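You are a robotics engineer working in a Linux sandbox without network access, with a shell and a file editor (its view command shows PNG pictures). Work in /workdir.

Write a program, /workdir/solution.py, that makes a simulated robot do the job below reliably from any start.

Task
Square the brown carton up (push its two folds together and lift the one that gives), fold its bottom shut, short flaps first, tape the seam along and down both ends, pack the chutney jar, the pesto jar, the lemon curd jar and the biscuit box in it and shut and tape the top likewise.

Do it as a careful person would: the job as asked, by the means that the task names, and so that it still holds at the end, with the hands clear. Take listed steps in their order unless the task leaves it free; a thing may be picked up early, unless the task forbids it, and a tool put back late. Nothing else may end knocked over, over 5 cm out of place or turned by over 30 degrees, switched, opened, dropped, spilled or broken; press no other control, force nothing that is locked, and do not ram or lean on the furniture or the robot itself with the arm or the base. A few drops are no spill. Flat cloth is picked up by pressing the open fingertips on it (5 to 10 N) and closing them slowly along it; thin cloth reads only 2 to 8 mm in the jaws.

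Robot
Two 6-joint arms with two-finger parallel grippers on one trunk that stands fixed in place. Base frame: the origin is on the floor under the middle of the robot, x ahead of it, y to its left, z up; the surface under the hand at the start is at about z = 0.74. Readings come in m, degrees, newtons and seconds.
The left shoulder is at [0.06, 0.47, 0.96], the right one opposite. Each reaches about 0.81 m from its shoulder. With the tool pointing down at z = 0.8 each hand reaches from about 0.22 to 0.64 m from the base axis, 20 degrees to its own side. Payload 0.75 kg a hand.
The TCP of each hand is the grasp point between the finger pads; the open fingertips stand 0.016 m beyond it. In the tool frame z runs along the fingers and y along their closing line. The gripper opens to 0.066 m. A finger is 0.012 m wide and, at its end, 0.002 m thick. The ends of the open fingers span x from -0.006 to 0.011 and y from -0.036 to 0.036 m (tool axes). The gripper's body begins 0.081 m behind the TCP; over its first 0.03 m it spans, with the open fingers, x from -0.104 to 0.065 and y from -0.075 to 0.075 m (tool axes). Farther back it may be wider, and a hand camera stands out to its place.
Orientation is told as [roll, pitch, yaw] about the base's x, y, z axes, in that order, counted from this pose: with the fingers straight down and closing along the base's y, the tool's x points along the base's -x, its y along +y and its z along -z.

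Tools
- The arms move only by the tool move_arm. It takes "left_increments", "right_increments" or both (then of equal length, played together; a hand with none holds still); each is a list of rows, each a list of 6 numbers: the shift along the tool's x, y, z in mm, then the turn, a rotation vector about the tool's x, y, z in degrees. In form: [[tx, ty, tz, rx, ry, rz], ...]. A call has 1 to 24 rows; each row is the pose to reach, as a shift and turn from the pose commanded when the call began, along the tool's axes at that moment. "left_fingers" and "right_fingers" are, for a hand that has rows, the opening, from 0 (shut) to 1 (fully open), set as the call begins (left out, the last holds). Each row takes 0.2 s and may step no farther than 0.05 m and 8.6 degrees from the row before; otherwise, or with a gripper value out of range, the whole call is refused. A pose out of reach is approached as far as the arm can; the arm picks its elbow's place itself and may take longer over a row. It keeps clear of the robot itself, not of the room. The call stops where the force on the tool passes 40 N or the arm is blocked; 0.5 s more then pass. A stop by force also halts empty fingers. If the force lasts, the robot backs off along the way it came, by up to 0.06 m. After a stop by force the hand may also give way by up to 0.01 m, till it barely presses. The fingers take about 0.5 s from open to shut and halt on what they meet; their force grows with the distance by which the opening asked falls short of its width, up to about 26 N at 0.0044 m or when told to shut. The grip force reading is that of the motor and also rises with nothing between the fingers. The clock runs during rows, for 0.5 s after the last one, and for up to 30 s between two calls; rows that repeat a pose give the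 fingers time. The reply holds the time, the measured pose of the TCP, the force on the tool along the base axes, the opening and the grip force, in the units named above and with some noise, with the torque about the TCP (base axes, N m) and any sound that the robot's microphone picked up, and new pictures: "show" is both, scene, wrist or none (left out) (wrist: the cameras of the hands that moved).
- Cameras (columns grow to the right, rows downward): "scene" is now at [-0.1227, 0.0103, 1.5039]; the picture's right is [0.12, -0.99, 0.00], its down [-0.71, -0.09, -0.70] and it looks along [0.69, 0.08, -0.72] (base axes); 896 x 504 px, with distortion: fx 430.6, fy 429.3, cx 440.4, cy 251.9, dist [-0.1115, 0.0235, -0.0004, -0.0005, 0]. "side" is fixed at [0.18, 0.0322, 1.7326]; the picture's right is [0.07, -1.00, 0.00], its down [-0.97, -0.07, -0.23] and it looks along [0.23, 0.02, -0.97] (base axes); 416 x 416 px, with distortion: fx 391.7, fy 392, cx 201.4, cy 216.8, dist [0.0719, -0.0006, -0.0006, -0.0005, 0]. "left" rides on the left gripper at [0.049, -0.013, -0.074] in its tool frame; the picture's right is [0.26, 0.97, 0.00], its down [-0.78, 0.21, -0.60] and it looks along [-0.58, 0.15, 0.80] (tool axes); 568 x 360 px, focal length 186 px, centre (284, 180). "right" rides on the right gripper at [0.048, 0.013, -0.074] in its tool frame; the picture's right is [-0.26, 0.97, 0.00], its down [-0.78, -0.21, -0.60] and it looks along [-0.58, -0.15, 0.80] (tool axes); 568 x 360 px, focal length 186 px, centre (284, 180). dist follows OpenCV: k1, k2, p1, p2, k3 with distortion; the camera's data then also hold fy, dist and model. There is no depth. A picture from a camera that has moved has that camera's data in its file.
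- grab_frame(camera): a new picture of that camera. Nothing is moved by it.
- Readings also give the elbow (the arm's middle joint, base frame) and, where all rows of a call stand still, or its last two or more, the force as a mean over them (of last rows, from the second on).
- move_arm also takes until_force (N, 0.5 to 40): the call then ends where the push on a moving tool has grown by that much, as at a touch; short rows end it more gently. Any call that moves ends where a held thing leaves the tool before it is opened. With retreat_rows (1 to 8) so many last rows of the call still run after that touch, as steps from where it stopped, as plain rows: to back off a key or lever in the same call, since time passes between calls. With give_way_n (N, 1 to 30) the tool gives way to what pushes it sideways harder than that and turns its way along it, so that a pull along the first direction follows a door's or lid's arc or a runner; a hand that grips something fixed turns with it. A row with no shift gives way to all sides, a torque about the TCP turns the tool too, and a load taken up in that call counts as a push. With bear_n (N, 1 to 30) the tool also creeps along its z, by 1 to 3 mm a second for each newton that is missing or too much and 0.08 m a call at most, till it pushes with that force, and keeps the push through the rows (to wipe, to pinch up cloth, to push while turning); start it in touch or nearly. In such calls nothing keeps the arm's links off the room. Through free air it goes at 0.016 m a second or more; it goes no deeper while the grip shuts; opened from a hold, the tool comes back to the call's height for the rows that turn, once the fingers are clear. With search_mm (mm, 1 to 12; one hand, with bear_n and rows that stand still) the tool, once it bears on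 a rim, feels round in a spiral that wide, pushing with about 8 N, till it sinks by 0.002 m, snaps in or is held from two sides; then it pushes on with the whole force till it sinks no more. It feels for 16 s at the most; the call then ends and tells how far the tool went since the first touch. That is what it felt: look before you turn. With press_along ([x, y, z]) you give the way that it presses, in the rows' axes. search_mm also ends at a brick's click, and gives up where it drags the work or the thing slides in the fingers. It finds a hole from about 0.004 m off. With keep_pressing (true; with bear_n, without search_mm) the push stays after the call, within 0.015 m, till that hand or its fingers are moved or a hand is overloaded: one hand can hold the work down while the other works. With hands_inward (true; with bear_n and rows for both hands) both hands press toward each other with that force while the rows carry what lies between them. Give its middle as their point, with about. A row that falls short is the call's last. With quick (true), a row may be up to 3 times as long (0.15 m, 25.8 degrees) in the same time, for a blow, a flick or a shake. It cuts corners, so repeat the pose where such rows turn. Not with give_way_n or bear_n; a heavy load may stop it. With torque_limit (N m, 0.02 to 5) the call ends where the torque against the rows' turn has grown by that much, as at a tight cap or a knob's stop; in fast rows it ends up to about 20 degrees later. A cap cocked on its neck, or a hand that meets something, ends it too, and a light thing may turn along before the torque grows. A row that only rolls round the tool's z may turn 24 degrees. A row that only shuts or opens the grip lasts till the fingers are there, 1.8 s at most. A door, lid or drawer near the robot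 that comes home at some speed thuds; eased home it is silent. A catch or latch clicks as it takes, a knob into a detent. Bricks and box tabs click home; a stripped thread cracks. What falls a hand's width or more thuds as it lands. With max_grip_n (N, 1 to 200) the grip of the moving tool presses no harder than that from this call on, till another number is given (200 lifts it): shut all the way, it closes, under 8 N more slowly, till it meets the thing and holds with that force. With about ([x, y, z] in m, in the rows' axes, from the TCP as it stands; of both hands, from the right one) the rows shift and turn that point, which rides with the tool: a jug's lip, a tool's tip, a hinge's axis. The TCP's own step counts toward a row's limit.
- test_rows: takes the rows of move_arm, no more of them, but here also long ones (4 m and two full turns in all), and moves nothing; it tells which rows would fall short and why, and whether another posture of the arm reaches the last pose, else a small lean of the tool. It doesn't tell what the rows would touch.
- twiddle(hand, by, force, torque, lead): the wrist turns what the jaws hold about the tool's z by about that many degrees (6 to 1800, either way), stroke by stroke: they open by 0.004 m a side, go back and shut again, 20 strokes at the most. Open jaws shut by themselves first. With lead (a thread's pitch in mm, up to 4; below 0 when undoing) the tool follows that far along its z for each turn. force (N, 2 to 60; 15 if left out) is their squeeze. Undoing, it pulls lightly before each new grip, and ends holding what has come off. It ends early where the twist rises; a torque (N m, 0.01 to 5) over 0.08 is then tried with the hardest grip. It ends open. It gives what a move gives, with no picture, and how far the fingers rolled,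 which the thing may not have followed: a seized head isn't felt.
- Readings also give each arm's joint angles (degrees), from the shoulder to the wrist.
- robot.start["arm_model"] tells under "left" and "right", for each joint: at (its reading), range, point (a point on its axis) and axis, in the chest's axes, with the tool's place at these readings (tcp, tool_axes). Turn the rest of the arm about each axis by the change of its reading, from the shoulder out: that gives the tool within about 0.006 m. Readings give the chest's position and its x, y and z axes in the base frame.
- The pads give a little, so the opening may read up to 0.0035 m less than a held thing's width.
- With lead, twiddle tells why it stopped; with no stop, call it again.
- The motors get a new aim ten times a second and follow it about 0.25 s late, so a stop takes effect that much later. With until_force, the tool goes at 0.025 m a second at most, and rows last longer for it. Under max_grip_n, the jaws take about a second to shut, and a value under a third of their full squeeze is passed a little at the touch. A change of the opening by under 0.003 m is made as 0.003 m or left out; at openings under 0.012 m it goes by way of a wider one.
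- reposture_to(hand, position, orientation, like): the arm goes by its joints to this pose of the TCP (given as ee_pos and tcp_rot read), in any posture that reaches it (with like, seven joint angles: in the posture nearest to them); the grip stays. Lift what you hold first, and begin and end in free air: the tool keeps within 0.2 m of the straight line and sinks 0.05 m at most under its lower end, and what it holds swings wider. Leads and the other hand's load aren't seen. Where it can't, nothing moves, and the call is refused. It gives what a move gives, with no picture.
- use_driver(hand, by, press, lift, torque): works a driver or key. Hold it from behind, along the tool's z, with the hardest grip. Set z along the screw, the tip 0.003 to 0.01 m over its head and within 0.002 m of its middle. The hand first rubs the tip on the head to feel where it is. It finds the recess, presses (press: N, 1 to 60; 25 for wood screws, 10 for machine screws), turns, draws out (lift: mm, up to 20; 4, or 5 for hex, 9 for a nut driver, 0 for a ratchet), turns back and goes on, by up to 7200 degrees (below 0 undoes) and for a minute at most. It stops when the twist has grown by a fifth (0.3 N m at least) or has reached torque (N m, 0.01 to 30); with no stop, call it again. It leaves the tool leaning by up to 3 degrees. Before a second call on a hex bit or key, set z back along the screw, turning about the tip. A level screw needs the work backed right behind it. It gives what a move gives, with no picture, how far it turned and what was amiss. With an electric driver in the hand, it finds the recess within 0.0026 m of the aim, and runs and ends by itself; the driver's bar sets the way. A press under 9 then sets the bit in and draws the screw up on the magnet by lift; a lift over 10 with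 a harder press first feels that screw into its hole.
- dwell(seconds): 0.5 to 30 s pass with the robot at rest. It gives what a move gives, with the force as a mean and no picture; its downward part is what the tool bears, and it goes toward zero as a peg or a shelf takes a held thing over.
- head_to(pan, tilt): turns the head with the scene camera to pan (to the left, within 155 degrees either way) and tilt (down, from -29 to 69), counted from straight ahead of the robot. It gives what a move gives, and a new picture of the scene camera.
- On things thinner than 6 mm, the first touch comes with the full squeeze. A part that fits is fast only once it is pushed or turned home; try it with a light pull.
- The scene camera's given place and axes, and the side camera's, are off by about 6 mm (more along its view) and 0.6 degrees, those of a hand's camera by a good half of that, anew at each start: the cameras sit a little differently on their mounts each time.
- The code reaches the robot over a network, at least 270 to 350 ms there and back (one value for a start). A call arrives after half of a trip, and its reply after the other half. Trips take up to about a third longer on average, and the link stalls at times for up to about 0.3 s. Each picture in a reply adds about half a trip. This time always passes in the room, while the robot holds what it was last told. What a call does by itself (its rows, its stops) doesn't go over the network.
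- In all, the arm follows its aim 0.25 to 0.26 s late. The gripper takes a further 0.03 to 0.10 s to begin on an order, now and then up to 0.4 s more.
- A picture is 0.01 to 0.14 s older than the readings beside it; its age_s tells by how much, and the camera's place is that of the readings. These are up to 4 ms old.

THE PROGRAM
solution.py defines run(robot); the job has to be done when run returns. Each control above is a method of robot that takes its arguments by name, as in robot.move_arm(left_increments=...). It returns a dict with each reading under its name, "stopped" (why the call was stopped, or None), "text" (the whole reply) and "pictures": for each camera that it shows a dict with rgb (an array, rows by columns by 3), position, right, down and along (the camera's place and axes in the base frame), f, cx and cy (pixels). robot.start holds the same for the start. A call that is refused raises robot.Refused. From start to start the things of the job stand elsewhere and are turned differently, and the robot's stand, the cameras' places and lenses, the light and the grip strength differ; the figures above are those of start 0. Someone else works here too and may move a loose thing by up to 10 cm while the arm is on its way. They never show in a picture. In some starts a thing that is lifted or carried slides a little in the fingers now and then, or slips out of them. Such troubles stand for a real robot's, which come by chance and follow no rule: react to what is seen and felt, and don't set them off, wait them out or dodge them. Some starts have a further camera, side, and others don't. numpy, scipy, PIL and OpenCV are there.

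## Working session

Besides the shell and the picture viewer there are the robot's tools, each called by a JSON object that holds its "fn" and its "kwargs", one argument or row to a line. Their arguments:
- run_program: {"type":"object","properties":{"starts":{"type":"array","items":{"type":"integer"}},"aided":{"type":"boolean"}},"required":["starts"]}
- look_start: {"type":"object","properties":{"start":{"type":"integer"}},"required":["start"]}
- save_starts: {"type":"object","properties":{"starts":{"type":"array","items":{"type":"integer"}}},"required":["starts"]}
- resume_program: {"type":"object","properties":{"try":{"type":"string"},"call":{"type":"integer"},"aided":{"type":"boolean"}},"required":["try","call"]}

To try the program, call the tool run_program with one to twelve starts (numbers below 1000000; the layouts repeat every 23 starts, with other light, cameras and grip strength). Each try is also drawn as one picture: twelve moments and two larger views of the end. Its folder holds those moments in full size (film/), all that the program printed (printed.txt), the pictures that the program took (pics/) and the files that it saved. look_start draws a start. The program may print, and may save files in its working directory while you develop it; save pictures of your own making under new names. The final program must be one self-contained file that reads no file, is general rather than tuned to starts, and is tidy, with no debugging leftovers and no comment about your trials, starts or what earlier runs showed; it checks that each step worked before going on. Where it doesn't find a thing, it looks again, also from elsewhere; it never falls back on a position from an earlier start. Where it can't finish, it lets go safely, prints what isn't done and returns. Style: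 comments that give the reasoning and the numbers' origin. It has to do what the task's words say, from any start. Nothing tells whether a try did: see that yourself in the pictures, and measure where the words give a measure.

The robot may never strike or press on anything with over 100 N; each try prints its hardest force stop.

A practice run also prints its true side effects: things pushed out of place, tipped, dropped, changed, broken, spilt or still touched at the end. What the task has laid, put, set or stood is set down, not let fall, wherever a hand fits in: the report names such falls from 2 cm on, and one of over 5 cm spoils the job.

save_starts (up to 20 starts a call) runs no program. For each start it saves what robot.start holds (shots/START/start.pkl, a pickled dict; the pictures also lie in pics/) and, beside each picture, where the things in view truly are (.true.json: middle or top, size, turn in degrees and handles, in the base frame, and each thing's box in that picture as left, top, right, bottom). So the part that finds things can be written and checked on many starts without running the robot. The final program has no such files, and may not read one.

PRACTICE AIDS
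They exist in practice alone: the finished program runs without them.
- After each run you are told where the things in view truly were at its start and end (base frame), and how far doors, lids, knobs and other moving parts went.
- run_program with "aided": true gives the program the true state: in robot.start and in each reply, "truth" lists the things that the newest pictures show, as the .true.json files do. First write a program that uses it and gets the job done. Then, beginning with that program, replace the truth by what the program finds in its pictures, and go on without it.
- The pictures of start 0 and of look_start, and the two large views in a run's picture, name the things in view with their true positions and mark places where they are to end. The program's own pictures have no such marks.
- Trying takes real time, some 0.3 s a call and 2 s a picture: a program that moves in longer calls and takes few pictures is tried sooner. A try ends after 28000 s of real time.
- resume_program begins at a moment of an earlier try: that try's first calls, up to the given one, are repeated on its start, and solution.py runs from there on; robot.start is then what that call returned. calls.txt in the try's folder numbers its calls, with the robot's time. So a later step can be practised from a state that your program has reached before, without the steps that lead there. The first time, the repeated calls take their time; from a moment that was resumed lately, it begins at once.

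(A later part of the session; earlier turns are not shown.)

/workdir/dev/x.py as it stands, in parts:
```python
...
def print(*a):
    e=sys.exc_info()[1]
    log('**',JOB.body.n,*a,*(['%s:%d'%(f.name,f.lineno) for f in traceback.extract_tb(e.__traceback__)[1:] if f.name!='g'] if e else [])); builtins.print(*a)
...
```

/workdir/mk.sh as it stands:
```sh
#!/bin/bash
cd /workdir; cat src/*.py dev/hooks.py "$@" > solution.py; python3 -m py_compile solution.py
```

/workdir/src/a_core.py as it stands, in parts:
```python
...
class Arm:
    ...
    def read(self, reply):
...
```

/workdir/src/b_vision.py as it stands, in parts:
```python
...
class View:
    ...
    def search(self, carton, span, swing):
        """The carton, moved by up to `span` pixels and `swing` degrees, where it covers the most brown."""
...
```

```bash
cd /workdir && cat src/d_square.py
```

```text
# ----------------------------------------------------------------------------
# Squaring the carton.  It comes flat with its bottom flaps toward the robot.  `origin` is on the table under
# the middle of its lower long wall, and `across` runs from its left fold to its right one.
# ----------------------------------------------------------------------------
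def flat_frame(carton):
    return flat(carton.wall(LEFT)[0]) + Z * TABLE, unit(flat(carton.along))


def footprint(origin, across, spare=0.0):
    up = np.cross(Z, across) * (HEIGHT / 2 + FLAP)
    start, end = origin - across * LENGTH / 2, origin + across * (LENGTH / 2 + WIDTH + spare)
    return rim(np.array([start - up, start + up, end + up, end - up]))


def corner_at(point, toward, tilt):
    """The shut, leaning hand with the upper corner of its 12 mm wide fingertips at `point`."""
    axes = leaning(toward, tilt)
    return tips_at(point + axes[:, 0] * 0.006, axes)


def beside_folds(body, origin, across, gap, height):
    """The push only buckles the carton where it acts on the creases themselves, 3.5 and 9 mm above the table.

    A fingertip that stands on the table meets them with its upper corner when it leans by 15 and by 42 degrees.
    """
    return {body.left: corner_at(origin - across * (LENGTH / 2 + gap) + Z * (height + 0.003), across, 15),
            body.right: corner_at(origin + across * (LENGTH / 2 + WIDTH + gap) + Z * (height + 0.008), -across, 42)}


def in_fold(crease, across, angle):
    """The right hand with its fingertip's corner in the notch of the fold, which turns half as fast as the
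    wall that rises from `crease`; and the way from there to the other fold.
    """
    wall = turn(np.cross(across, Z), angle) @ across * WIDTH
    return corner_at(crease + wall, -across, np.interp(angle, (20, 50, 90), (42, 25, 3))), -unit(across * LENGTH + wall)


def opening(stop, crease, across):
    """Left pose, right pose, way to push and the tube, stage by stage; the left fingertips begin at `stop`.

    The creases spring back by 50 degrees, so the tube is opened to 80 to stay open at 30.  The rising left
    wall would meet the left hand's camera: that hand leans away, a little sideways to keep its wrist bent.
    Meanwhile the tube is handed to the right, so that it does not lean over the tray, and turned to where
    the right wrist stays bent when it takes the flap.  It trails the fingertips by some 15 mm.
    """
    for angle, aside, lean, share in ((46, 0.01, 15, 0), (50, 0.04, 22, 0.5), (62, 0.06, 33, 1), (82, 0.07, 42, 1),
                                      (62, 0.06, 33, 1), (48, 0.05, 22, 1), (32, 0.04, 15, 1)):
        swing = turn(Z, (-72 - bearing(across)) * share)
        way, tips = swing @ across, stop + across * aside
        axes = tool_axes(way * np.tan(np.radians(lean)) + np.cross(way, Z) * (lean - 15) / 90 - Z, -way)
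        there = tips + swing @ (crease - stop)
        yield tips_at(tips, axes), *in_fold(there, way, angle), lying(there - way * (LENGTH / 2 + 0.015), way, 28)


def roof_grasp(carton, back, lift, dip):
    """The right hand at the lying tube's upper bottom flap, its fingers `dip` degrees below level.

    Dipped like the forearm, by about 50 degrees, they swerve to the right to keep the wrist bent.
    """
    across = unit(flat(carton.along))
    up = np.cross(Z, across)
    point = carton.crease(RIGHT)[0] + across * 0.02 - up * (0.05 + back) + Z * lift
    return point, turn(Z, np.interp(dip, (30, 50), (0, -22))) @ tool_axes(turn(across, -dip) @ up, across)


# There is no room behind the flap for a straight way in: the lower finger swings under its edge.
ROOF_WAY = (0.035, 0.03, 50), (0.018, 0.005, 40), (0, 0, 28)


def squaring_place(job):
    """Where, between tray and tape gun, the hands have the most room for squaring the carton."""
    body, obstacles = job.body, job.obstacles()

    def margins(origin, across):
        outline = footprint(origin, across)
        yield min(distance(outline, obstacles), 0.64 - outline[:, 0].max(), origin[0] - across[0] * 0.12 - job.edge)
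        for arm, pose in beside_folds(body, origin, across, 0.018, 0).items():
            yield leeway(arm, pose, obstacles)
        stages = list(opening(origin - across * LENGTH / 2, origin + across * LENGTH / 2, across))
        for stage in ROOF_WAY[-2:]:
            yield leeway(body.right, roof_grasp(stages[-1][3], *stage), obstacles)
        for pose, *_ in stages[3::3]:
            yield leeway(body.left, pose, obstacles) + 0.005

    best = -1, None
    for x, y, yaw in itertools.product(np.arange(0.35, 0.47, 0.015), np.arange(-0.2, 0.04, 0.015), range(-105, -44, 5)):
        place, cost, merit = (vec(x, y, TABLE), heading(yaw)), 0.05 * np.hypot(x - 0.39, y + 0.1) + 0.0001 * abs(yaw + 70), 1
        for margin in margins(*place):
            merit = min(merit, min(margin, 0.03) - cost)
            if merit < best[0]:
                break
        else:
            best = merit, place
    return best[1]


def pads(spots, origin, across, height=0.0):
    """The open hands on {arm: (across, up)} of the flat carton.  Fingertips only grip within 15 degrees of upright."""
    poses = {}
    for arm, (right, up) in spots.items():
        spot = origin + across * right + np.cross(Z, across) * up + Z * height
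        poses[arm] = tips_at(spot, leaning(unit(flat(spot - arm.shoulder)), 12 if arm.name == "left" else 4))
    return poses


def plan_drag(job, start, goal):
    """Where the hands press on the flat carton, and the way they slide it by, between the tray and the tape gun."""
    body, obstacles = job.body, job.obstacles()
    farthest = max(0.64, footprint(*start)[:, 0].max()) + 0.01
    choices = [{body.left: (-0.055, up), body.right: (0.19, 0)} for up in (0, -0.04, -0.08, 0.04, 0.08)]

    def clearance(frame):
        outline = footprint(*frame)
        return min(distance(outline, obstacles), farthest - outline[:, 0].max(), 0.02)

    def reach(spots, frame):
        return min(leeway(arm, pose, obstacles) for arm, pose in pads(spots, *frame, 0.02).items())

    def route(bulge, late):
        """Poses about the carton's middle, with a bulge in the way and the turn made early or late."""
        ends = [origin + across * WIDTH / 2 for origin, across in (start, goal)]
        for share in np.linspace(0, 1, 9):
            across = heading(bearing(start[1]) + wrap(bearing(goal[1]) - bearing(start[1])) * share ** late)
            yield ends[0] + (ends[1] - ends[0]) * share + bulge * np.sin(share * np.pi) - across * WIDTH / 2, across

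    ways = [list(route(vec(x, y, 0), late)) for x in (0, -0.03) for y in (0, 0.03, -0.03) for late in (1, 0.4, 2.5)]
    for way, spots in itertools.product(sorted(ways, key=lambda way: -sum(map(clearance, way))), choices):
        if all(reach(spots, frame) > 0.005 for frame in way):
            return spots, way
    # One hand cannot turn the carton; it only brings it to where the other one reaches.
    frames = [(start[0] + vec(x, y, 0), start[1]) for x in np.arange(0.02, -0.15, -0.02) for y in np.arange(-0.02, 0.2, 0.02)]
    end = max(frames, key=lambda frame: min(clearance(frame), frame[0][0] - job.edge - 0.04,
                                            max(reach(spots, frame) for spots in choices[::2]))
              - 0.02 * np.linalg.norm(frame[0] - goal[0]))
    return {body.right: (WIDTH / 2, 0)}, [start, end]


def drag_flat(job, goal, tolerance):
    """Slide the flat carton under the fingertips till no point of it is farther from its goal than `tolerance`."""
    body = job.body
    for _ in range(8):
        start = flat_frame(job.locate(FLAT))
        if np.linalg.norm(footprint(*start) - footprint(*goal), axis=1).max() < tolerance:
            return
        hands, way = plan_drag(job, start, goal)
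        body.travel(pads(hands, *start, 0.11), fingers=dict.fromkeys(hands, 1))
        body.place(pads(hands, *start, 0.035))
        if np.linalg.norm(flat_frame(job.locate(FLAT))[0] - start[0]) < 0.015:  # still where it was
            body.move(pads(hands, *start, 0.026))
            body.feel(dict.fromkeys(hands, -Z), 0.04, lag=0.0025, step=0.003)
            heights = {arm: arm.goal[0][2] - pose[0][2] for arm, pose in pads(hands, *start).items()}
            body.move({arm: [pads(hands, *frame, heights[arm])[arm] for frame in way[1:]] for arm in hands}, step=0.012, swing=3)
            for _ in range(2):  # the soft arms trail by a centimetre and more
                body.move({arm: arm.shifted(flat(pose[0] - arm.pose[0])) for arm, pose in pads(hands, *way[-1]).items()}, step=0.012)
            body.move({arm: (arm.pose[0] + Z * 0.01, arm.goal[1]) for arm in hands})
            job.carton = lying(*way[-1])
        body.move({arm: arm.shifted(Z * 0.1) for arm in hands})
        body.travel(dict.fromkeys(hands, PARKED))
        tolerance += 0.002
    raise Failed("the flat carton does not follow the hands")


def pop_open(job, attempt):
    """Push the two folds together and lift the right one till the tube pops open, then open it wide.

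    Each attempt pushes harder, and every other one a millimetre higher on the fold.  A tube that has once
    popped stays ajar.
    """
    body = job.body
    left, right = body.arms
    origin, across = flat_frame(job.carton)
    ajar = job.carton.corner if job.carton.corner > 7 else None

    def hands(height):
        poses = beside_folds(body, origin, across, 0.014, height)
        if ajar:
            poses[right] = in_fold(origin + across * (LENGTH / 2 + 0.014) + Z * (height - 0.004), across, ajar)[0]
        return poses

    body.travel(hands(0.12), fingers={left: 0, right: 0})
    body.place(hands(0.03))
    if np.linalg.norm(flat_frame(job.locate(LYING))[0] - origin) > 0.006:
        return
    body.place(hands(0.01))
    body.feel({left: -Z} if ajar else {left: -Z, right: -Z}, 0.03, lag=0.003, step=0.003)
    body.move({left: (flat(left.goal[0]) + Z * (left.pose[0][2] - 0.004), left.goal[1]),
               right: (flat(right.goal[0]) + Z * (right.pose[0][2] + attempt % 2 * 0.001), right.goal[1])})
    if not body.feel({right: -across}, 0.11, lag=0.006 if ajar else 0.014, step=0.007):  # the left arm yields by 3 cm
        return
    right.goal = right.pose[0], right.goal[1]
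    crease = right.tips - right.goal[1][:, 0] * 0.006 - turn(np.cross(across, Z), ajar or 2) @ across * WIDTH
    # It buckles at 15 to 20 N.  At 44 degrees the fold of a carton that is still flat lies 23 mm outside the arc.
    most = 0.056 * STIFFNESS[0] / np.linalg.norm(flat(right.tips - right.shoulder)) ** 2  # 60 mm of lag count as blocked
    for angle, force in ((2, 6), (6, 12), (10, 18), (14, 21), (21, 12), (32, 7), (44, 6))[5 if ajar else 0:]:
        pose, way = in_fold(crease, across, angle)
        body.move({right: pose}, push={right: way * min(force * (1 + attempt / 20), most)}, step=0.01, rest=1)
        if abs(right.lag @ across) > 0.012:
            body.move({right: in_fold(crease + across * 0.012, across, ajar or 2)[0]}, push={right: 0 * Z}, step=0.01)
            return
    job.carton = job.carton.changed(changes(corner=12))
    # Pushed along the table, the left fingertips would dig in.
    body.move({left: (left.pose[0] + Z * 0.005, left.goal[1])})
    for stop, pose, way, job.carton in opening(left.goal[0] + left.goal[1][:, 2] * TIP, crease, across):
        body.move({left: stop, right: pose}, push={right: way * 6}, step=0.012, swing=4)
    body.move({}, push={right: 0 * Z})


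def open_tube(job):
    """From the flat carton to a tube that lies open by about 30 degrees."""
    body = job.body
    left, right = body.arms
    place = squaring_place(job)
    for attempt in range(6):
        if job.locate(LYING).corner > 23:
            return
        if job.carton.corner < 7:
            body.travel({right: PARKED})
            job.carton = lying(*flat_frame(job.carton))
            drag_flat(job, place, 0.014)
        with contextlib.suppress(Stopped):
            pop_open(job, attempt)
        across = flat_frame(job.carton)[1]
        body.move({right: [right.shifted(across * 0.015), right.shifted(across * 0.015 + Z * 0.1)],
                   left: [left.shifted(Z * 0.03 - across * 0.015), left.shifted(Z * 0.15 - across * 0.03)]},
                  push={right: 0 * Z})
        body.travel({left: PARKED})
    raise Failed("the carton does not pop open")


def holds_card(arm):
    """A 3.5 mm board reads 2 to 4 mm in the jaws."""
    return 0.0013 < arm.gap < 0.007


def pinch(crease, outward, angle, back):
    """The hand that holds a flap by its free edge, `angle` degrees inward from upright."""
    flap = turn(np.cross(outward, Z), angle) @ Z
    return crease + flap * 0.05, tool_axes(-flap, back)


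def long_flaps(body, place, yaw, corner, spreads=(0, 0)):
    """Both hands' poses on the long flaps of a tube that hangs 2 cm above `place`.

    They hold toward opposite corners, so that bringing them together squares the tube.
    """
    centre, along = place + Z * (FLAP + HEIGHT + 0.02), heading(yaw)
    side, half = np.cross(Z, along), heading(yaw + corner) * WIDTH / 2
    return {body.left: pinch(centre - half - along * 0.04, -side, -spreads[0], along),
            body.right: pinch(centre + half + along * 0.02, side, -spreads[1], along)}


def push_ahead(job):
    """Push the lying tube on, by its upper flap's edge, till the hand fits between it and the robot's platform."""
    body, right, tube = job.body, job.body.right, job.carton
    for ahead in np.arange(0, 0.1, 0.004):
        if leeway(right, roof_grasp(tube.but(centre=tube.centre + X * ahead), *ROOF_WAY[-1]), NOTHING) > 0.006:
            break
    if ahead:
        across = unit(flat(tube.along))
        back = np.cross(across, Z)
        # The two fingers straddle the tube's centre of gravity, which is 66 mm left of the flap's middle.
        point, axes = tips_at(tube.crease(RIGHT)[0] + back * (FLAP + 0.02) - across * 0.055 - Z * 0.012, tool_axes(-Z, back))
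        body.travel({right: (point + Z * 0.06, axes)}, fingers={right: 0.8})
        body.place({right: (point, axes)}, step=0.015)
        body.move({right: (point + X * (ahead + 0.022), axes)}, step=0.008)
        body.move({right: [right.shifted(back * 0.01), right.shifted(back * 0.01 + Z * 0.08)]}, step=0.015)
        job.carton = tube.but(centre=tube.centre + X * ahead)


def lift_tube(job, place):
    """Take the lying tube by its upper bottom flap and let it hang bottom up."""
    body, right = job.body, job.body.right
    push_ahead(job)
    for _ in range(3):
        body.move({right: roof_grasp(job.carton, 0.03, 0.11, 75)}, fingers={right: 0.65})
        tube = job.locate(LYING)
        way = [roof_grasp(tube, *stage) for stage in ROOF_WAY]
        body.place({right: way[0]}, step=0.02, swing=4)
        body.place({right: way[1:]}, step=0.012, swing=4)
        body.grip({right: 0})
        if holds_card(right):
            break
        body.grip({right: 0.65})
        body.move({right: way[1::-1]}, step=0.012, swing=4)
    else:
        raise Failed("the right hand does not get hold of the tube's flap")
    job.aloft = right,
    # Turning about the level long edge keeps the tube's weight from shearing it.
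    hung = long_flaps(body, place + vec(-0.035, -0.05, 0), -112, tube.corner)[right]
    body.place({right: [roof_grasp(tube, -0.01, 0.07, 32), roof_grasp(tube, -0.02, 0.135, 50),
                        roof_grasp(tube, -0.02, 0.18, 90), hung]}, step=0.015, swing=4)
    job.locate(HANGING, guess=tube.carried(roof_grasp(tube, 0, 0, 0), right.pose))


def lift_standing_tube(job, place):
    """Take a tube that already stands, but askew, by its right flap."""
    body, right = job.body, job.body.right
    tube = take_flaps(job, {right: lambda carton: nip(carton, RIGHT, carton.upper[RIGHT], carton.along, 0, 0.02)})
    job.aloft, start = (right,), right.pose
    hung = long_flaps(body, place + vec(-0.02, -0.02, 0), np.interp(tube.corner, (30, 90), (-115, -155)), tube.corner)[right]
    body.place({right: [right.shifted(Z * 0.02), hung]}, step=0.012, swing=4)
    job.locate(HANGING, guess=tube.carried(start, right.pose))


def bend_square(job, place):
    """The left hand takes the other long flap, both bend the hanging tube square, and the right sets it down."""
    body = job.body
    left, right = body.arms
    for aside in (0.003, 0.009, -0.002):
        # Wider open or farther in, the inner finger would land on the short flap, which is 28 mm away.
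        along = unit(flat(job.carton.along))
        outward = np.cross(along, Z)
        point, axes = pinch(job.carton.crease(LEFT)[0] - along * 0.04 + outward * aside, outward, 0, along)
        body.travel({left: (point + Z * 0.06 + Y * 0.02, axes)}, fingers={left: 0.42})
        body.place({left: (point + Z * 0.045, axes)})
        body.move({left: (point, axes)}, step=0.015)
        body.grip({left: 0})
        if holds_card(left) and left.lag[2] > -0.008:
            break
        body.grip({left: 0.42})
        body.move({left: left.shifted(Z * 0.07)})
        job.locate(HANGING, left)
    else:
        raise Failed("the left hand does not get hold of the tube's flap")
    # The creases spring back by about 47 degrees: bent to their limit of 135 they leave the tube square.
    # A crease is stiff till it has once been bent by 20 degrees.  The left flap is loosened here, for a
    # push to fold it later; the right one stays stiff, for the short flaps to square the tube against.
    for x, y, yaw, corner, spreads in (
            (-0.025, -0.03, -135, 60, (5, 5)), (-0.015, 0, -160, 90, (20, 5)), (-0.015, 0.01, -178, 112, (40, 5)),
            (-0.015, 0.01, -180, 118, (68, 5)), (-0.015, 0.01, -177, 148, (52, 5)), (-0.015, 0.01, -175, 122, (30, 5)),
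            (-0.025, 0.02, -172, 104, (-8, 6))):
        if corner > min(job.carton.corner, 89):
            body.move(long_flaps(body, place + vec(x, y, 0), yaw, corner, spreads), step=0.01, swing=4)
    body.grip({left: 0.7})
    body.move({left: left.shifted(Z * 0.05 + Y * 0.03)})
    body.travel({left: PARKED})


def set_down(job, place):
    """The right hand, which holds the right long flap, stands the tube on `place`."""
    body, right = job.body, job.body.right
    over = long_flaps(body, place, bearing(TAPING), 90)[right]
    body.place({right: over}, step=0.01, swing=4)
    stood = standing(place, TAPING).but(upper=np.maximum(job.carton.upper, 0))
    tube = job.locate(HANGING, guess=stood.changed(changes(height=0.02)))
    body.move({right: right.shifted(flat(place - tube.centre) - Z * 0.008)}, step=0.01)
    body.feel({right: -Z}, 0.025, lag=0.002, step=0.003)
    job.aloft = ()
    body.grip({right: 0.7})
    body.move({right: right.shifted(Z * 0.06)})
    job.locate(STANDING, guess=stood.but(corner=tube.corner))


def sight_flat(job, view):
    """Seek the flat carton all over the table."""
    carton, shares = job.eyes.fit(view.search(lying(vec(0.46, -0.08, 0), -Y), 120, 60), FLAT, [view])
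    job.carton = carton if shares[0] > 0.6 else None
    return job.carton


def get_ready(job):
    """Find the things, bring the flat carton between the hands and calibrate on it."""
    body = job.body
    for arm in body.arms:
        body.reposture(arm, ASIDE)
    body.call("head_to", pan=-5, tilt=52)  # the head then stays, so that its camera's calibration holds
    job.survey()
    job.seek("carton", lambda view: sight_flat(job, view), body.right, vec(0.45, -0.15, 0))
    drag_flat(job, squaring_place(job), 0.04)
    calibrate(job)
    job.survey()


def bottom_up(job):
    """The carton as it is to stand while its bottom is shut."""
    return standing(job.free_place(0.365, -0.09, TAPING, 0.08, 0.03), TAPING)


def astray(carton, goal):
    return max(np.linalg.norm(flat(carton.crease(end)[0] - goal.crease(end)[0])) for end in (NEAR, FAR))


def square_up(job):
    """Make a square tube of the carton and stand it bottom up."""
    place = flat(bottom_up(job).centre) + Z * TABLE
    bending = vec(0.345, place[1] + 0.01, TABLE)
    if job.carton.up[2] < 0.5:
        open_tube(job)
        lift_tube(job, bending)
    else:
        lift_standing_tube(job, bending)
    if job.carton.upper[FAR] < 30:  # folded short flaps would be in the way
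        bend_square(job, bending)
    set_down(job, place)
    if abs(job.carton.corner - 90) > 15:
        raise Failed("the tube does not stay square")
```

```bash
cd /workdir && cat > dev/u11.py <<'E'
WATCH=()
LAST=6
_run=run
def run(robot): _run(robot,resume=('135_start162',"pack'",5))
E
./mk.sh dev/x.py dev/u11.py; ./TR 135_start161 108 132; sed -n 1,400p src/a_core.py
```

```text
108 drag_flat:1202 l(298 270 1064) lag(1 -0 2) F(5 -5 2) r(298 -268 1066) lag(0 -2 -0) F(0 1 -4)
110 pop_open:1224 l(422 64 862) lag(-1 -0 -0) F(-7 7 1) r(343 -316 864) lag(-1 -0 -0) F(1 0 2)
111 pop_open:1225 l(420 65 771) lag(1 -0 1) F(1 -2 3) r(344 -317 774) lag(-2 1 -0) F(-4 -0 4)
112 pop_open:1225 l(424 62 771) lag(-2 2 0) F(-3 3 3) r(344 -317 773) lag(-1 1 1) F(1 0 3)
114 pop_open:1228 l(426 61 754) lag(-4 3 -3) F(0 -2 4) r(346 -317 755) lag(-3 1 -1) F(-3 -0 4)
115 pop_open:1228 l(418 67 746) lag(3 -3 5) F(7 -6 -3) r(344 -316 753) lag(-1 -0 1) F(1 -0 2)
116 pop_open:1229 l(417 67 743) lag(4 -3 6) F(-4 5 2) r(343 -316 750) lag(-1 -0 1) F(-2 0 4)
117 pop_open:1229 l(417 68 742) lag(5 -3 3) F(-3 4 6) r(344 -316 747) lag(-2 -0 1) F(-3 0 4)
118 pop_open:1229 l(417 68 742) lag(4 -3 0) F(-5 5 8) r(344 -316 746) lag(-1 -0 -1) F(-10 -8 17)
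119 pop_open:1229 l(417 67 742) lag(4 -3 -3) F(-11 11 14)
120 pop_open:1230 l(417 67 742) lag(4 -3 -4) F(-12 13 18) r(344 -316 746) lag(-2 0 -0) F(-6 -4 9)
121 pop_open:1232 r(346 -315 746) lag(-2 6 0) F(-10 -12 14)
122 pop_open:1232 r(348 -314 745) lag(-2 12 0) F(-15 -19 24)
123 pop_open:1232 r(351 -310 746) lag(-4 15 -0) F(2 2 0)
124 open_tube:1267 l(425 95 904) lag(-2 1 -11) F(1 -1 -4) r(350 -327 849) lag(-2 2 -3) F(-1 0 -5)
125 open_tube:1270 l(297 271 1069) lag(2 -1 -4) F(5 -5 3)
128 open_tube:1261 r(297 -271 1069) lag(2 1 -3) F(1 1 -4)
131 pop_open:1224 l(421 64 861) lag(0 -0 0) F(-7 7 1) r(344 -317 864) lag(-2 1 -0) F(1 -1 4)
132 pop_open:1225 l(421 63 772) lag(1 1 -0) F(1 -0 2) r(345 -318 774) lag(-3 2 -0) F(-4 -1 2)
import collections
import contextlib
import functools
import itertools
import re
import warnings

import cv2
import numpy as np
from scipy import ndimage, optimize
from scipy.spatial.transform import Rotation

warnings.filterwarnings("ignore", message="Gimbal lock")


class Failed(Exception):
    """A step did not work."""


class Stopped(Failed):
    """The robot ended a move early: by force, blocked, or because a held thing left the hand."""


# ----------------------------------------------------------------------------
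# Geometry.  A pose is a pair (position, rotation matrix) in the base frame.
# ----------------------------------------------------------------------------
X, Y, Z = np.eye(3)
FINGERS_DOWN = np.diag([-1.0, 1.0, -1.0])


def vec(*parts):
    return np.array(parts, float)


def unit(v):
    return np.asarray(v, float) / np.linalg.norm(v)


def flat(v):
    return np.asarray(v, float) * (1, 1, 0)


def heading(degrees):
    return vec(np.cos(np.radians(degrees)), np.sin(np.radians(degrees)), 0)


def bearing(v):
    return float(np.degrees(np.arctan2(v[1], v[0])))


def wrap(degrees, period=360):
    return (degrees + period / 2) % period - period / 2


def spin(degrees):
    return cv2.Rodrigues(np.radians(vec(*degrees)))[0]


def turn(axis, degrees):
    return spin(unit(axis) * degrees)


def rotvec(matrix):
    return np.degrees(Rotation.from_matrix(matrix).as_rotvec())


def tool_axes(along, back):
    """Tool frame whose fingers point `along` and whose x (the camera's side) is nearest to `back`."""
    z = unit(along)
    x = unit(back - (back @ z) * z)
    return np.column_stack([x, np.cross(z, x), z])


def leaning(toward, tilt):
    """Fingers `tilt` degrees up from straight down toward a level direction, camera below."""
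    s, c = np.sin(np.radians(tilt)), np.cos(np.radians(tilt))
    return tool_axes(toward * s - Z * c, -toward * c - Z * s)


TIP = 0.016  # the fingertips stand this far beyond the TCP


def tips_at(point, axes):
    return point - axes[:, 2] * TIP, axes


# ----------------------------------------------------------------------------
# The arms.  Link lengths and joint ranges are those of robot.start["arm_model"].
# ----------------------------------------------------------------------------
UPPER_ARM = vec(0.05955, 0, 0.3)
FOREARM, HAND = 0.3, 0.1998
REACH = 0.596  # from shoulder to wrist, 1 cm short of the straight arm
RANGES = np.array([[-175, 175], [-104, 70], [2, 178], [-175, 175], [-105, 126], [-175, 175]], float)
STIFFNESS = vec(84, 265, 240, 64, 120, 20)  # N m / rad, from the force readings while pressing


class Arm:
    """Kinematics of one arm, and the command that brings its soft joints to a wanted pose."""

    def __init__(self, name):
        self.name = name
        self.sign = 1 if name == "right" else -1
        self.shoulder = vec(0.06, -0.47 * self.sign, 0.96)
        self.nose = Z * TIP  # the point that pushes, in the tool's frame
        self.load = 0.0, self.nose  # weight (N) and middle of what the hand holds
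        self.offsets = np.zeros(6)  # true joint angles minus read ones, see calibrate()

    def read(self, reply):
        name = self.name
        axes = Rotation.from_euler("xyz", reply[name + "_tcp_rot"], degrees=True).as_matrix()
        self.told = vec(*reply[name + "_ee_pos"]), axes @ FINGERS_DOWN
        self.told_joints = np.delete(vec(*reply[name + "_joint angles"]), 2)
        self.pose = self.corrected(self.told, self.told_joints, self.offsets)
        self.joints = self.told_joints + self.offsets
        self.force = vec(*reply[name + "_wrist_force"])
        self.gap = reply[name + "_finger_gap"]

    def corrected(self, pose, q, offsets):
        """Where a thing on the hand truly is that is told to be at `pose` with the joints reading q."""
        told, true = self.chain(q)[2], self.chain(q + offsets)[2]
        change = true[1] @ told[1].T
        return true[0] + change @ (pose[0] - told[0]), change @ pose[1]

    def take_stock(self):
        """Begin anew from where the arm is."""
        self.goal, self.goal_joints = self.pose, self.joints
        self.lean = np.zeros(6)
        self.trim = np.zeros(6)
        self.push = np.zeros(3)

    def lose_command(self):
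        """The command is about the pose that is read; `lost` stays set till it is known for sure."""
        self.take_stock()
        self.sent, self.lost = self.told, True

    def chain(self, q):
        """Elbow, wrist and tool pose at these joint angles."""
        axes = turn(Z, self.sign * q[0]) @ turn(Y, q[1])
        elbow = self.shoulder + axes @ UPPER_ARM
        axes = axes @ turn(Y, q[2] - 90)
        wrist = elbow + axes[:, 0] * FOREARM
        axes = axes @ turn(X, self.sign * q[3]) @ turn(Y, q[4]) @ turn(X, self.sign * q[5])
        return elbow, wrist, (wrist + axes[:, 0] * HAND, axes[:, ::-1] * (-1, 1, 1))

    def postures(self, pose):
        """The two elbow-up solutions (wrist plain, wrist flipped), or none when out of reach."""
        position, axes = pose
        wrist = position - axes[:, 2] * HAND - self.shoulder
        upper, span, out = np.linalg.norm(UPPER_ARM), np.linalg.norm(wrist), np.hypot(*wrist[:2])
        cosine = (upper ** 2 + span ** 2 - FOREARM ** 2) / (2 * upper * span)
        if abs(cosine) > 1:
            return []
        rise = np.arctan2(wrist[2], out) + np.arccos(cosine)
        slope = np.degrees(np.arctan2(wrist[2] - upper * np.sin(rise), out - upper * np.cos(rise)))
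        shoulder = 90 - np.degrees(rise + np.arctan2(UPPER_ARM[0], UPPER_ARM[2]))
        forearm = turn(Z, bearing(wrist)) @ turn(Y, -slope)
        a, b, c = Rotation.from_matrix(forearm.T @ (axes * (-1, 1, 1))[:, ::-1]).as_euler("XYX", degrees=True)
        arm = self.sign * bearing(wrist), shoulder, 90 - slope - shoulder
        return [vec(*arm, self.sign * a, b, self.sign * c),
                vec(*arm, wrap(self.sign * a + 180), -b, wrap(self.sign * c + 180))]

    def plain(self, pose):
        """The posture with the plain wrist, which all steps use; out of reach, one beyond all ranges."""
        return (self.postures(self.within_reach(pose)) or [np.full(6, 360.0)])[0]

    def posture(self, pose):
        q = self.plain(pose)
        if room(q - self.offsets) < 0:
            raise Failed(f"the {self.name} arm cannot reach {np.round(pose[0], 3)}")
        return q

    def span(self, pose):
        return np.linalg.norm(pose[0] - pose[1][:, 2] * HAND - self.shoulder)

    def within_reach(self, pose):
        """The pose, its wrist swung about the fingertips toward the shoulder as far as the arm's length asks."""
        tips = pose[0] + pose[1][:, 2] * TIP
        for lean in range(50):
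            leant = tips_at(tips, turn(np.cross(pose[1][:, 2], tips - self.shoulder), lean) @ pose[1])
            if self.span(leant) <= REACH:
                break
        return leant

    def nearest(self, pose, q):
        """The posture that a continuous motion from q takes; rolls may run past their ranges."""
        found = [q + wrap(p - q) for p in self.postures(pose)]
        return min(found, key=lambda p: np.abs(p - q).sum()) if found else None

    def bending(self, pose):
        """By how many degrees shoulder or elbow turn on the way from the goal to this pose."""
        q = self.nearest(pose, self.goal_joints)
        return 0 if q is None else abs(q - self.goal_joints)[:3].max()

    def aim(self, pose):
        """Make `pose` the goal and return the command for it: goal plus sag plus friction lag."""
        q = self.nearest(pose, self.goal_joints)
        if q is None or room(q - self.offsets) < 0:
            raise Failed(f"the {self.name} arm cannot reach {np.round(pose[0], 3)}")
        self.lean = np.clip(self.lean + (q - self.goal_joints) / 0.2, -1, 1)
        self.trim = self.trim * np.exp(-np.linalg.norm(pose[0] - self.goal[0]) / 0.15)  # it only holds where it was measured
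        self.goal, self.goal_joints = pose, q
        # Fitted to the joint readings in free air: gravity pulls shoulder and elbow down, and a moving
        # joint trails by its friction, which in the shoulder grows with the hand's lever (degrees).
        lever = np.linalg.norm(flat(pose[0] - pose[1][:, 2] * HAND * 0.6 - self.shoulder))
        sag = vec(0, 2.75 * lever - 0.25, 0.5, 0, 0, 0)
        friction = vec(0.15, 1.8 * lever - 0.05, 0.53, 0.2, 0.22, 0.22)
        give = self.give(q, self.push, self.nose) + self.give(q, Z * self.load[0], self.load[1])
        command = q - self.offsets - sag + self.lean * friction + self.trim + give
        return self.chain(np.clip(command, *RANGES.T))[2]

    def give(self, q, force, point):
        """By how many degrees the joints must be sent past q for this point of the tool to exert this force."""
        if not force.any():
            return 0
        points = [pose[0] + pose[1] @ point for *_, pose in map(self.chain, [q, *(q + np.eye(6) * 0.1)])]
        return np.degrees((points[1:] - points[0]) @ force / np.radians(0.1) / STIFFNESS)

    @property
    def lag(self):
        """How far the tool has stayed behind its goal: about 2 mm in free air, more against a thing."""
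        return self.goal[0] - self.pose[0]

    @property
    def tips(self):
        return self.pose[0] + self.pose[1][:, 2] * TIP

    def shifted(self, by):
        return self.goal[0] + by, self.goal[1]


def room(q):
    """Degrees left to the nearest joint limit."""
    return float(np.minimum(q - RANGES[:, 0], RANGES[:, 1] - q).min())


def between(start, end, count):
    swing = Rotation.from_matrix(start[1].T @ end[1]).as_rotvec()
    return [(start[0] + (end[0] - start[0]) * t, start[1] @ Rotation.from_rotvec(swing * t).as_matrix())
            for t in np.arange(1, count + 1) / count]


def increment(base, pose):
    return [*map(float, base[1].T @ (pose[0] - base[0]) * 1000), *map(float, rotvec(base[1].T @ pose[1]))]


class Body:
    """Both arms, moved by poses in the base frame."""

    def __init__(self, robot):
        self.robot = robot
        self.left, self.right = self.arms = Arm("left"), Arm("right")
        self.heard = []
        for arm in self.arms:
            arm.read(robot.start)
            arm.lose_command()

    def call(self, name, **arguments):
        reply = getattr(self.robot, name)(**arguments)
        if "left_ee_pos" in reply:
            for arm in self.arms:
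                arm.read(reply)
        for line in reply["text"].splitlines():
            if line.startswith("heard"):
                self.heard += re.findall("rip|snap|thud", line)
        return reply

    def reposture(self, arm, q):
        """Go to these joint angles by the robot's own planner, which also makes the command known."""
        arm.goal_joints, arm.lean, arm.trim = q, np.zeros(6), np.zeros(6)
        position, axes = arm.aim(arm.chain(q)[2])
        self.call("reposture_to", hand=arm.name, position=position.tolist(), like=np.insert(q, 2, 0).tolist(),
                  orientation=Rotation.from_matrix(axes @ FINGERS_DOWN).as_euler("xyz", degrees=True).tolist())
        arm.sent, arm.lost = (position, axes), False

    def move(self, paths, step=0.03, swing=6.0, fingers=None, push=None, rest=0, **options):
        """Play {arm: pose or list of poses} together.

        step (m) and swing (degrees) limit a row of 0.2 s, as do 4 N and 6 degrees in shoulder or elbow (faster,
        their friction reads as 40 N); rest adds rows that stand still; push is {arm: force} that the fingertips
        are to exert from the first of the poses on.
        """
        fingers, push = fingers or {}, push or {}
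        paths = {arm: [arm.within_reach(pose) for pose in ([path] if isinstance(path, tuple) else path)]
                 for arm, path in paths.items()}
        for arm in (*fingers, *push):
            paths.setdefault(arm, [arm.goal])
        rows = {arm: [] for arm in paths}
        for i in range(max(map(len, paths.values()))):
            ends = {arm: path[min(i, len(path) - 1)] for arm, path in paths.items()}
            gains = {arm: push.get(arm, arm.push) - arm.push for arm in paths}
            count = int(np.ceil(max(max(np.linalg.norm(end[0] - arm.goal[0]) / step, np.linalg.norm(gains[arm]) / 4,
                                        np.linalg.norm(rotvec(arm.goal[1].T @ end[1])) / swing, arm.bending(end) / 6, 1)
                                    for arm, end in ends.items()) - 1e-6))
            for arm, end in ends.items():
                for pose in between(arm.goal, end, count):
                    arm.push = arm.push + gains[arm] / count
                    rows[arm].append(arm.aim(pose))
        self.send({arm: poses + poses[-1:] * rest for arm, poses in rows.items()}, fingers, **options)

    def send(self, commands, fingers=None, **options):
        """Send {arm: commanded poses}, with rows added where a step is over the robot's limit."""
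        rows = {arm: [arm.sent] for arm in commands}
        for poses in zip(*commands.values()):
            steps = [increment(rows[arm][-1], pose) for arm, pose in zip(rows, poses)]
            count = 1 + int(max(max(np.linalg.norm(step[:3]) / 49, np.linalg.norm(step[3:]) / 8.4) for step in steps))
            for arm, pose in zip(rows, poses):
                rows[arm] += between(rows[arm][-1], pose, count)
        for first in range(1, len(next(iter(rows.values()))), 24):
            arguments = dict(options)
            for arm, poses in rows.items():
                arguments[arm.name + "_increments"] = [increment(arm.sent, pose) for pose in poses[first:first + 24]]
                if fingers and arm in fingers and first == 1:
                    arguments[arm.name + "_fingers"] = float(fingers[arm])
            reply = self.call("move_arm", **arguments)
            for arm, poses in rows.items():
                arm.sent = poses[first:first + 24][-1]
            stopped = reply["stopped"] or ("out of reach" if "out of reach" in reply["text"] else None)
            if stopped:
                row = re.search(r"row (\d+) \((\w+) hand", stopped)
                for arm in self.arms:
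                    arm.lose_command()
                    if row and row[2] != arm.name and arm in rows:  # the other moving hand keeps that row's command
                        arm.sent = rows[arm][:first + int(row[1])][-1]
                raise Stopped(stopped.split(";")[0].split(" (the readings")[0])

    def settle(self, *arms):
        """In free air: take out what the readings show to be left of the error."""
        rows = {}
        for arm in arms:
            error = arm.goal_joints - arm.nearest(arm.pose, arm.goal_joints)
            error[3:] *= abs(arm.goal_joints[4]) > 12  # a straight wrist's rolls are ill-defined
            lean = np.clip(arm.lean + error / 0.2, -1, 1)
            arm.lean, arm.trim = lean, np.clip(arm.trim + 0.8 * error, -2.5, 2.5)
            rows[arm] = [arm.aim(arm.goal)]
        self.send(rows)

    def place(self, paths, **options):
        """Move through free air and settle."""
        self.move(paths, **options)
        self.settle(*paths)

    def grip(self, fingers, **options):
        for arm in fingers:
            arm.lean = np.zeros(6)  # the moving fingers shake the joints loose, which would then run on by up to 7 mm
        self.move({arm: arm.goal for arm in fingers})
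        self.move({}, fingers=fingers, rest=3, **options)  # only rows without any shift wait for the fingers

    def travel(self, targets, **options):
        """Go by the joints to {arm: joint angles or pose}; the caller sees to it that the way is free."""
        targets = {arm: arm.posture(aim) if isinstance(aim, tuple) else aim for arm, aim in targets.items()}
        count = max(np.max(np.abs(q - arm.goal_joints) / (3.5, 3, 4, 5, 4, 6)) for arm, q in targets.items())
        shares = np.linspace(0, 1, int(count) + 2)[1:]
        self.move({arm: [arm.chain(arm.goal_joints + (q - arm.goal_joints) * t)[2] for t in shares]
                   for arm, q in targets.items()}, step=0.045, swing=7.5, **options)
        for arm in targets:
            if arm.lost:
                self.reposture(arm, arm.goal_joints)

    def feel(self, ways, reach, lag=0.004, step=0.004):
        """Advance {arm: direction} in steps till each arm trails by `lag`, so touches something.

        The pose readings are steady, while the force readings carry up to 15 N of friction; only the upward
        one, with about 5 N, is of use too.  Returns the arms that touched within `reach`.
        """
        ways, touched = dict(ways), []
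        for _ in range(int(np.ceil(reach / step))):
            self.move({arm: arm.shifted(way * step) for arm, way in ways.items()})
            for arm in [arm for arm, way in ways.items() if arm.lag @ way > lag or -arm.force[2] * way[2] > 12]:
                touched.append(arm)
                del ways[arm]
            if not ways:
                break
        return touched
```

{"fn": "resume_program", "kwargs": {
  "try": "135_start162",
  "call": 583,
  "aided": true
}}

```text
start 162: the program ran to its end; ended at 1090 s after 50 calls; force stops 0; side effects: none; picture: runs/136_start162/film.png
truly, at the start (base frame, m): brown carton middle [0.42, -0.156, 0.742], turned -81.0 degrees; chutney jar middle [0.479, 0.147, 0.778], turned -77.0 degrees; brown carton inside top [0.376, -0.163, 0.818], turned -81.0 degrees; pesto jar middle [0.554, 0.175, 0.778], turned -68.0 degrees; lemon curd jar middle [0.629, 0.203, 0.778], turned -59.0 degrees; biscuit box middle [0.704, 0.231, 0.774], turned -69.0 degrees; brown carton left bottom flap middle [0.332, -0.145, 0.748], turned to 0.0 degrees (shut 90.0, open 0.0); brown carton front bottom flap middle [0.333, -0.171, 0.742], turned to 0.0 degrees (shut 90.0, open 0.0); brown carton left wall middle [0.416, -0.131, 0.748], turned to 2.0 degrees (shut 90.0, open 0.0); brown carton left top flap middle [0.5, -0.117, 0.748], turned to 0.0 degrees (shut 90.0, open 0.0); brown carton front top flap middle [0.508, -0.142, 0.742], turned to 0.0 degrees (shut 90.0, open 0.0); brown carton back bottom flap middle [0.357, -0.319, 0.751], turned to 0.0 degrees (shut 90.0, open 0.0); brown carton back wall middle [0.445, -0.304, 0.751], turned to 178.0 degrees (shut 90.0, open 0.0); brown carton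 back top flap middle [0.533, -0.289, 0.751], turned to 0.0 degrees (shut 90.0, open 0.0); yellow napkin middle [0.471, 0.499, 0.742], its own corners [[0.65, 0.323, 0.74], [0.651, 0.676, 0.74], [0.29, 0.673, 0.74], [0.29, 0.324, 0.74]], 100% lying open
truly, at the end (base frame, m): brown carton middle [0.37, 0.026, 0.792], turned -22.0 degrees; chutney jar middle [0.407, -0.061, 0.782], turned -111.0 degrees; brown carton inside top [0.341, -0.045, 0.748], turned -22.0 degrees; pesto jar middle [0.344, -0.093, 0.781], turned -165.0 degrees; lemon curd jar middle [0.277, -0.059, 0.782], turned -158.0 degrees; biscuit box middle [0.34, -0.009, 0.776], turned -110.0 degrees; brown carton back top flap middle [0.312, -0.133, 0.878], turned to -23.0 degrees (shut 90.0, open 0.0); brown carton right top flap middle [0.451, -0.09, 0.875], turned to -21.9 degrees (shut 90.0, open 0.0); brown carton front top flap middle [0.375, 0.039, 0.878], turned to -22.4 degrees (shut 90.0, open 0.0); brown carton back wall middle [0.317, -0.119, 0.792], turned to 92.6 degrees (shut 90.0, open 0.0); brown carton left top flap middle [0.236, -0.003, 0.875], turned to -22.0 degrees (shut 90.0, open 0.0); brown carton right wall middle [0.438, -0.085, 0.792], turned to 87.4 degrees (shut 90.0, open 0.0); brown carton back bottom flap middle [0.332, -0.083, 0.742], turned to 90.0 degrees (shut 90.0, open 0.0); brown carton left wall middle [0.249, -0.008, 0.792], turned to 87.4 degrees (shut 90.0, open 0.0); brown carton left bottom flap middle [0.285, -0.021, 0.745], turned to 89.7 degrees (shut 90.0, open 0.0); brown carton front bottom flap middle [0.355, -0.01, 0.742], turned to 90.0 degrees (shut 90.0, open 0.0)
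truly, parts that move: brown carton left bottom flap turns from 90 (shut) to 0 (open) degrees: 0 at the start, -1.2 to 99.2 on the way, 89.7 at the end; brown carton front bottom flap turns from 90 (shut) to 0 (open) degrees: 0 at the start, -54.3 to 90.3 on the way, 90 at the end; brown carton left wall turns from 90 (shut) to 0 (open) degrees: 2 at the start, 2 to 135 on the way, 87.4 at the end; brown carton left top flap turns from 90 (shut) to 0 (open) degrees: 0 at the start, -30.9 to 0.9 on the way, -22 at the end; brown carton front top flap turns from 90 (shut) to 0 (open) degrees: 0 at the start, -48.1 to 3.4 on the way, -22.4 at the end; brown carton back bottom flap turns from 90 (shut) to 0 (open) degrees: 0 at the start, -13.2 to 90.3 on the way, 90 at the end; brown carton back wall turns from 90 (shut) to 0 (open) degrees: 178 at the start, 45 to 178 on the way, 92.6 at the end; brown carton back top flap turns from 90 (shut) to 0 (open) degrees: 0 at the start, -49.1 to 7.2 on the way, -23 at the end
ALL DONE
```

```bash
cd /workdir; python3 - <<'E'
import glob,re
for d in sorted(glob.glob('runs/1[23][3-7]_start*')):
    try: L=open(d+'/trace.txt').read().splitlines()
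    except: continue
    P=[l for l in L if ' pop_open:' in l]
    if not P: continue
    # first attempt: find the first line with only r( after the both-hand lines
    out=[]
    for i,l in enumerate(P):
        if i and 'l(' not in l and 'r(' in l and 'l(' in P[i-1] and 'r(' in P[i-1] and P[i-1].split()[1]!=l.split()[1]:
            m=re.search(r'r\((\S+) (\S+) (\S+)\) lag\((\S+) (\S+) (\S+)\) F\((\S+) (\S+) (\S+)\)',P[i-1])
            if int(m[3])>752: continue
            key=l.split()[1]; seq=[]
            for k in P[i:]:
                if k.split()[1]!=key: break
                n=re.search(r'r\((\S+) (\S+) (\S+)\) lag\((\S+) (\S+) (\S+)\) F\((\S+) (\S+) (\S+)\)',k)
                seq.append('%s/%s'%(n[5],n[9]))
            out.append('z%s F%s: '%(m[3],m[9])+' '.join(seq))
    print(d[5:],' | '.join(out))
E
```

```text
123_start10 z744 F-3: 5/-4 6/-5 3/-3 0/-2 1/-3 2/-2 7/-4 13/-3 19/-2 | z743 F-4: 3/-4 4/-4 1/-4 1/-5 1/-4 8/-5 15/-3
123_start22 z747 F-2: 0/-3 -0/-0 0/-3 -0/1 2/-2 4/3 7/4 8/8 10/7 12/9 14/11 19/12
123_start47 z744 F-6: 0/-4 3/-3 7/-4 1/-3 2/-3 8/-4 13/-3
123_start48 z746 F-2: 1/-2 0/-1 1/1 1/2 2/3 3/3 5/7 7/8 9/8 10/9 13/11 19/12
123_start5 z747 F-6: -1/-4 3/-3 7/-4 0/-3 4/-3 11/-5 17/-4
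123_start52 z745 F6: 5/5 5/-1 1/0 1/-1 1/-1 5/0 8/2 15/6
123_start57 z747 F-4: 2/-5 2/-5 1/-4 1/-5 0/-4 7/-4 14/-4
123_start62 z746 F-2: 2/-3 1/-1 1/-0 1/1 2/3 3/5 5/7 8/8 9/9 11/11 12/13 15/13 19/14
124_start115 z747 F-6: -1/-1 -0/3 0/5 0/3 1/6 3/6 5/7 7/7 9/8 11/9 14/9 16/10 19/12
124_start118 z746 F-5: 5/-3 6/-3 5/-3 -1/-4 2/-4 7/-3 13/-2 18/-2
124_start122 z747 F-2: 6/1 -0/-2 1/-1 0/-3 3/1 8/-3 14/0
124_start123 z746 F3: 4/-1 -0/-0 -1/-1 -0/2 1/3 4/6 8/6 12/8 16/11
124_start124 z746 F-2: 6/-2 8/-1 5/-3 -1/-2 1/-4 6/-3 13/-3 19/-2
124_start127 z746 F-2: 6/-1 2/-3 -1/-2 -0/-2 5/-3 10/-1 16/-0
124_start128 z746 F4: -1/-0 -0/2 -0/4 -0/4 -0/5 1/5 3/6 5/11 7/8 9/9 10/10 15/12 17/14 20/14
124_start129 z746 F3: -2/0 -1/-0 -1/1 -1/1 -0/1 2/3 5/5 7/11 10/11 12/12 20/16
124_start130 z746 F-4: -1/-3 -1/-0 -0/1 -1/2 1/5 2/7 4/8 6/8 7/9 9/10 10/12 13/14 16/14 17/16 19/17
124_start132 z746 F-3: 2/-2 -0/-2 -0/-1 -0/2 -0/2 2/3 4/6 7/8 9/9 12/10 14/12 18/13
124_start133 z747 F-4: 6/-2 11/0 7/-2 11/-1 0/-2 6/-2 12/-3 17/-2
124_start134 z747 F5: 1/0 1/2 1/4 1/4 0/5 -0/7 1/8 3/9 5/9 7/10 8/10 9/11 9/11 9/14 10/12 10/12 | z747 F-5: -0/-2 0/-1 0/1 -1/2 1/3 3/5 6/7 7/7 8/7 10/10 12/10 19/12
127_start119 z746 F6: 4/0 -1/4 1/4 1/5 1/9 3/6 5/8 6/7 8/8 10/8 12/9 14/10 16/11 18/12
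127_start122 z747 F-6: 1/-5 -2/-4 -1/-3 0/-5 2/-3 7/-2 11/-1 15/-3
127_start124 z746 F-4: 1/-4 2/-5 -1/-4 -1/-3 -1/-4 6/-5 12/-3 18/-2
127_start135 z747 F-1: 5/4 1/-0 2/2 2/3 1/3 1/5 1/7 2/9 8/16 11/19 3/8 8/18 5/4 4/5 8/8 10/8 | z747 F-4: 0/-1 0/-1 1/1 1/3 3/4 5/4 7/5 9/8 10/9 12/9 14/11 18/13
127_start136 z746 F0: 3/-1 -0/2 -0/3 0/6 1/8 3/8 5/10 7/10 9/10 10/11 12/13 14/12 17/15 19/16
127_start138 z746 F-4: 5/-2 4/-2 1/-3 -0/-4 5/-5 10/-4 16/-4
127_start154 z746 F-4: 1/-0 1/-2 1/3 1/4 4/4 4/6 7/6 8/9 10/10 11/10 14/13 17/14 18/14
127_start156 z749 F-6: 4/-4 4/-5 4/-3 -0/-4 1/-5 8/-4 13/-4
127_start157 z747 F-6: -1/-1 1/1 0/-1 0/-1 1/2 3/5 4/4 6/6 7/8 9/8 11/10 15/12 16/13 18/13
127_start31 z747 F-4: -0/-3 -0/-1 1/-2 1/0 2/-0 5/3 8/4 10/7 12/10 14/9 17/11
127_start57 z746 F-6: 4/-4 7/-2 5/-3 -1/-3 -0/-2 6/-2 14/-4
127_start78 z746 F-2: 6/-3 5/-0 5/-1 -1/-3 0/-2 6/-2 11/-3 15/-1
135_start135 z747 F-0: 0/-1 -0/0 -0/1 -0/2 1/4 3/5 5/9 6/10 7/10 10/12 11/13 13/15 15/14 17/16 20/17
135_start154 z746 F1: 2/1 2/3 3/0 1/4 1/4 4/4 6/8 9/8 10/8 12/9 14/10 18/13
135_start157 z747 F0: -0/-0 0/1 1/4 1/3 1/3 3/7 5/6 7/8 9/9 11/10 13/12 17/13
135_start160 z746 F1: -1/0 -0/-1 1/-0 -0/1 -0/1 2/3 5/5 8/7 12/11 14/13 17/14 | z747 F-1: 1/-3 1/-2 1/-1 1/-0 1/0 5/3 7/4 9/8 14/10 14/10 17/12 | z746 F7: 5/1 -0/1 1/3 1/2 1/4 3/6 5/8 7/8 9/10 11/11 13/12 15/13 16/13 18/15
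135_start161 z746 F9: 6/14 12/24 15/0 | z746 F-5: -1/-1 -0/-0 -0/3 0/4 1/5 3/5 7/7 10/7 13/7 15/9 19/12
135_start162 z744 F0: 3/-4 5/-3 -0/-3 1/-3 1/-4 8/-2 12/-2 16/0
135_start163 z747 F-7: -1/-4 -0/-1 1/-1 1/1 3/2 4/4 7/4 8/6 9/7 12/9 17/14 18/15
135_start164 z745 F-5: 4/-4 2/-4 4/-3 -0/-2 -0/-2 6/-3 12/-2 18/-3
135_start165 z747 F-5: -0/-4 -1/-1 0/2 -0/4 1/3 3/5 6/5 9/6 12/8 14/10 16/11 18/12
135_start166 z746 F-4: 5/-3 4/-3 1/-6 1/-3 4/-4 10/-4 16/-4
135_start31 z747 F-2: -0/-2 -0/-4 1/-3 1/-1 3/0 5/1 8/1 11/4 13/6 16/9
135_start78 z746 F-0: 5/-3 5/1 6/-3 0/-1 -1/-0 5/-0 10/0 15/-1
```

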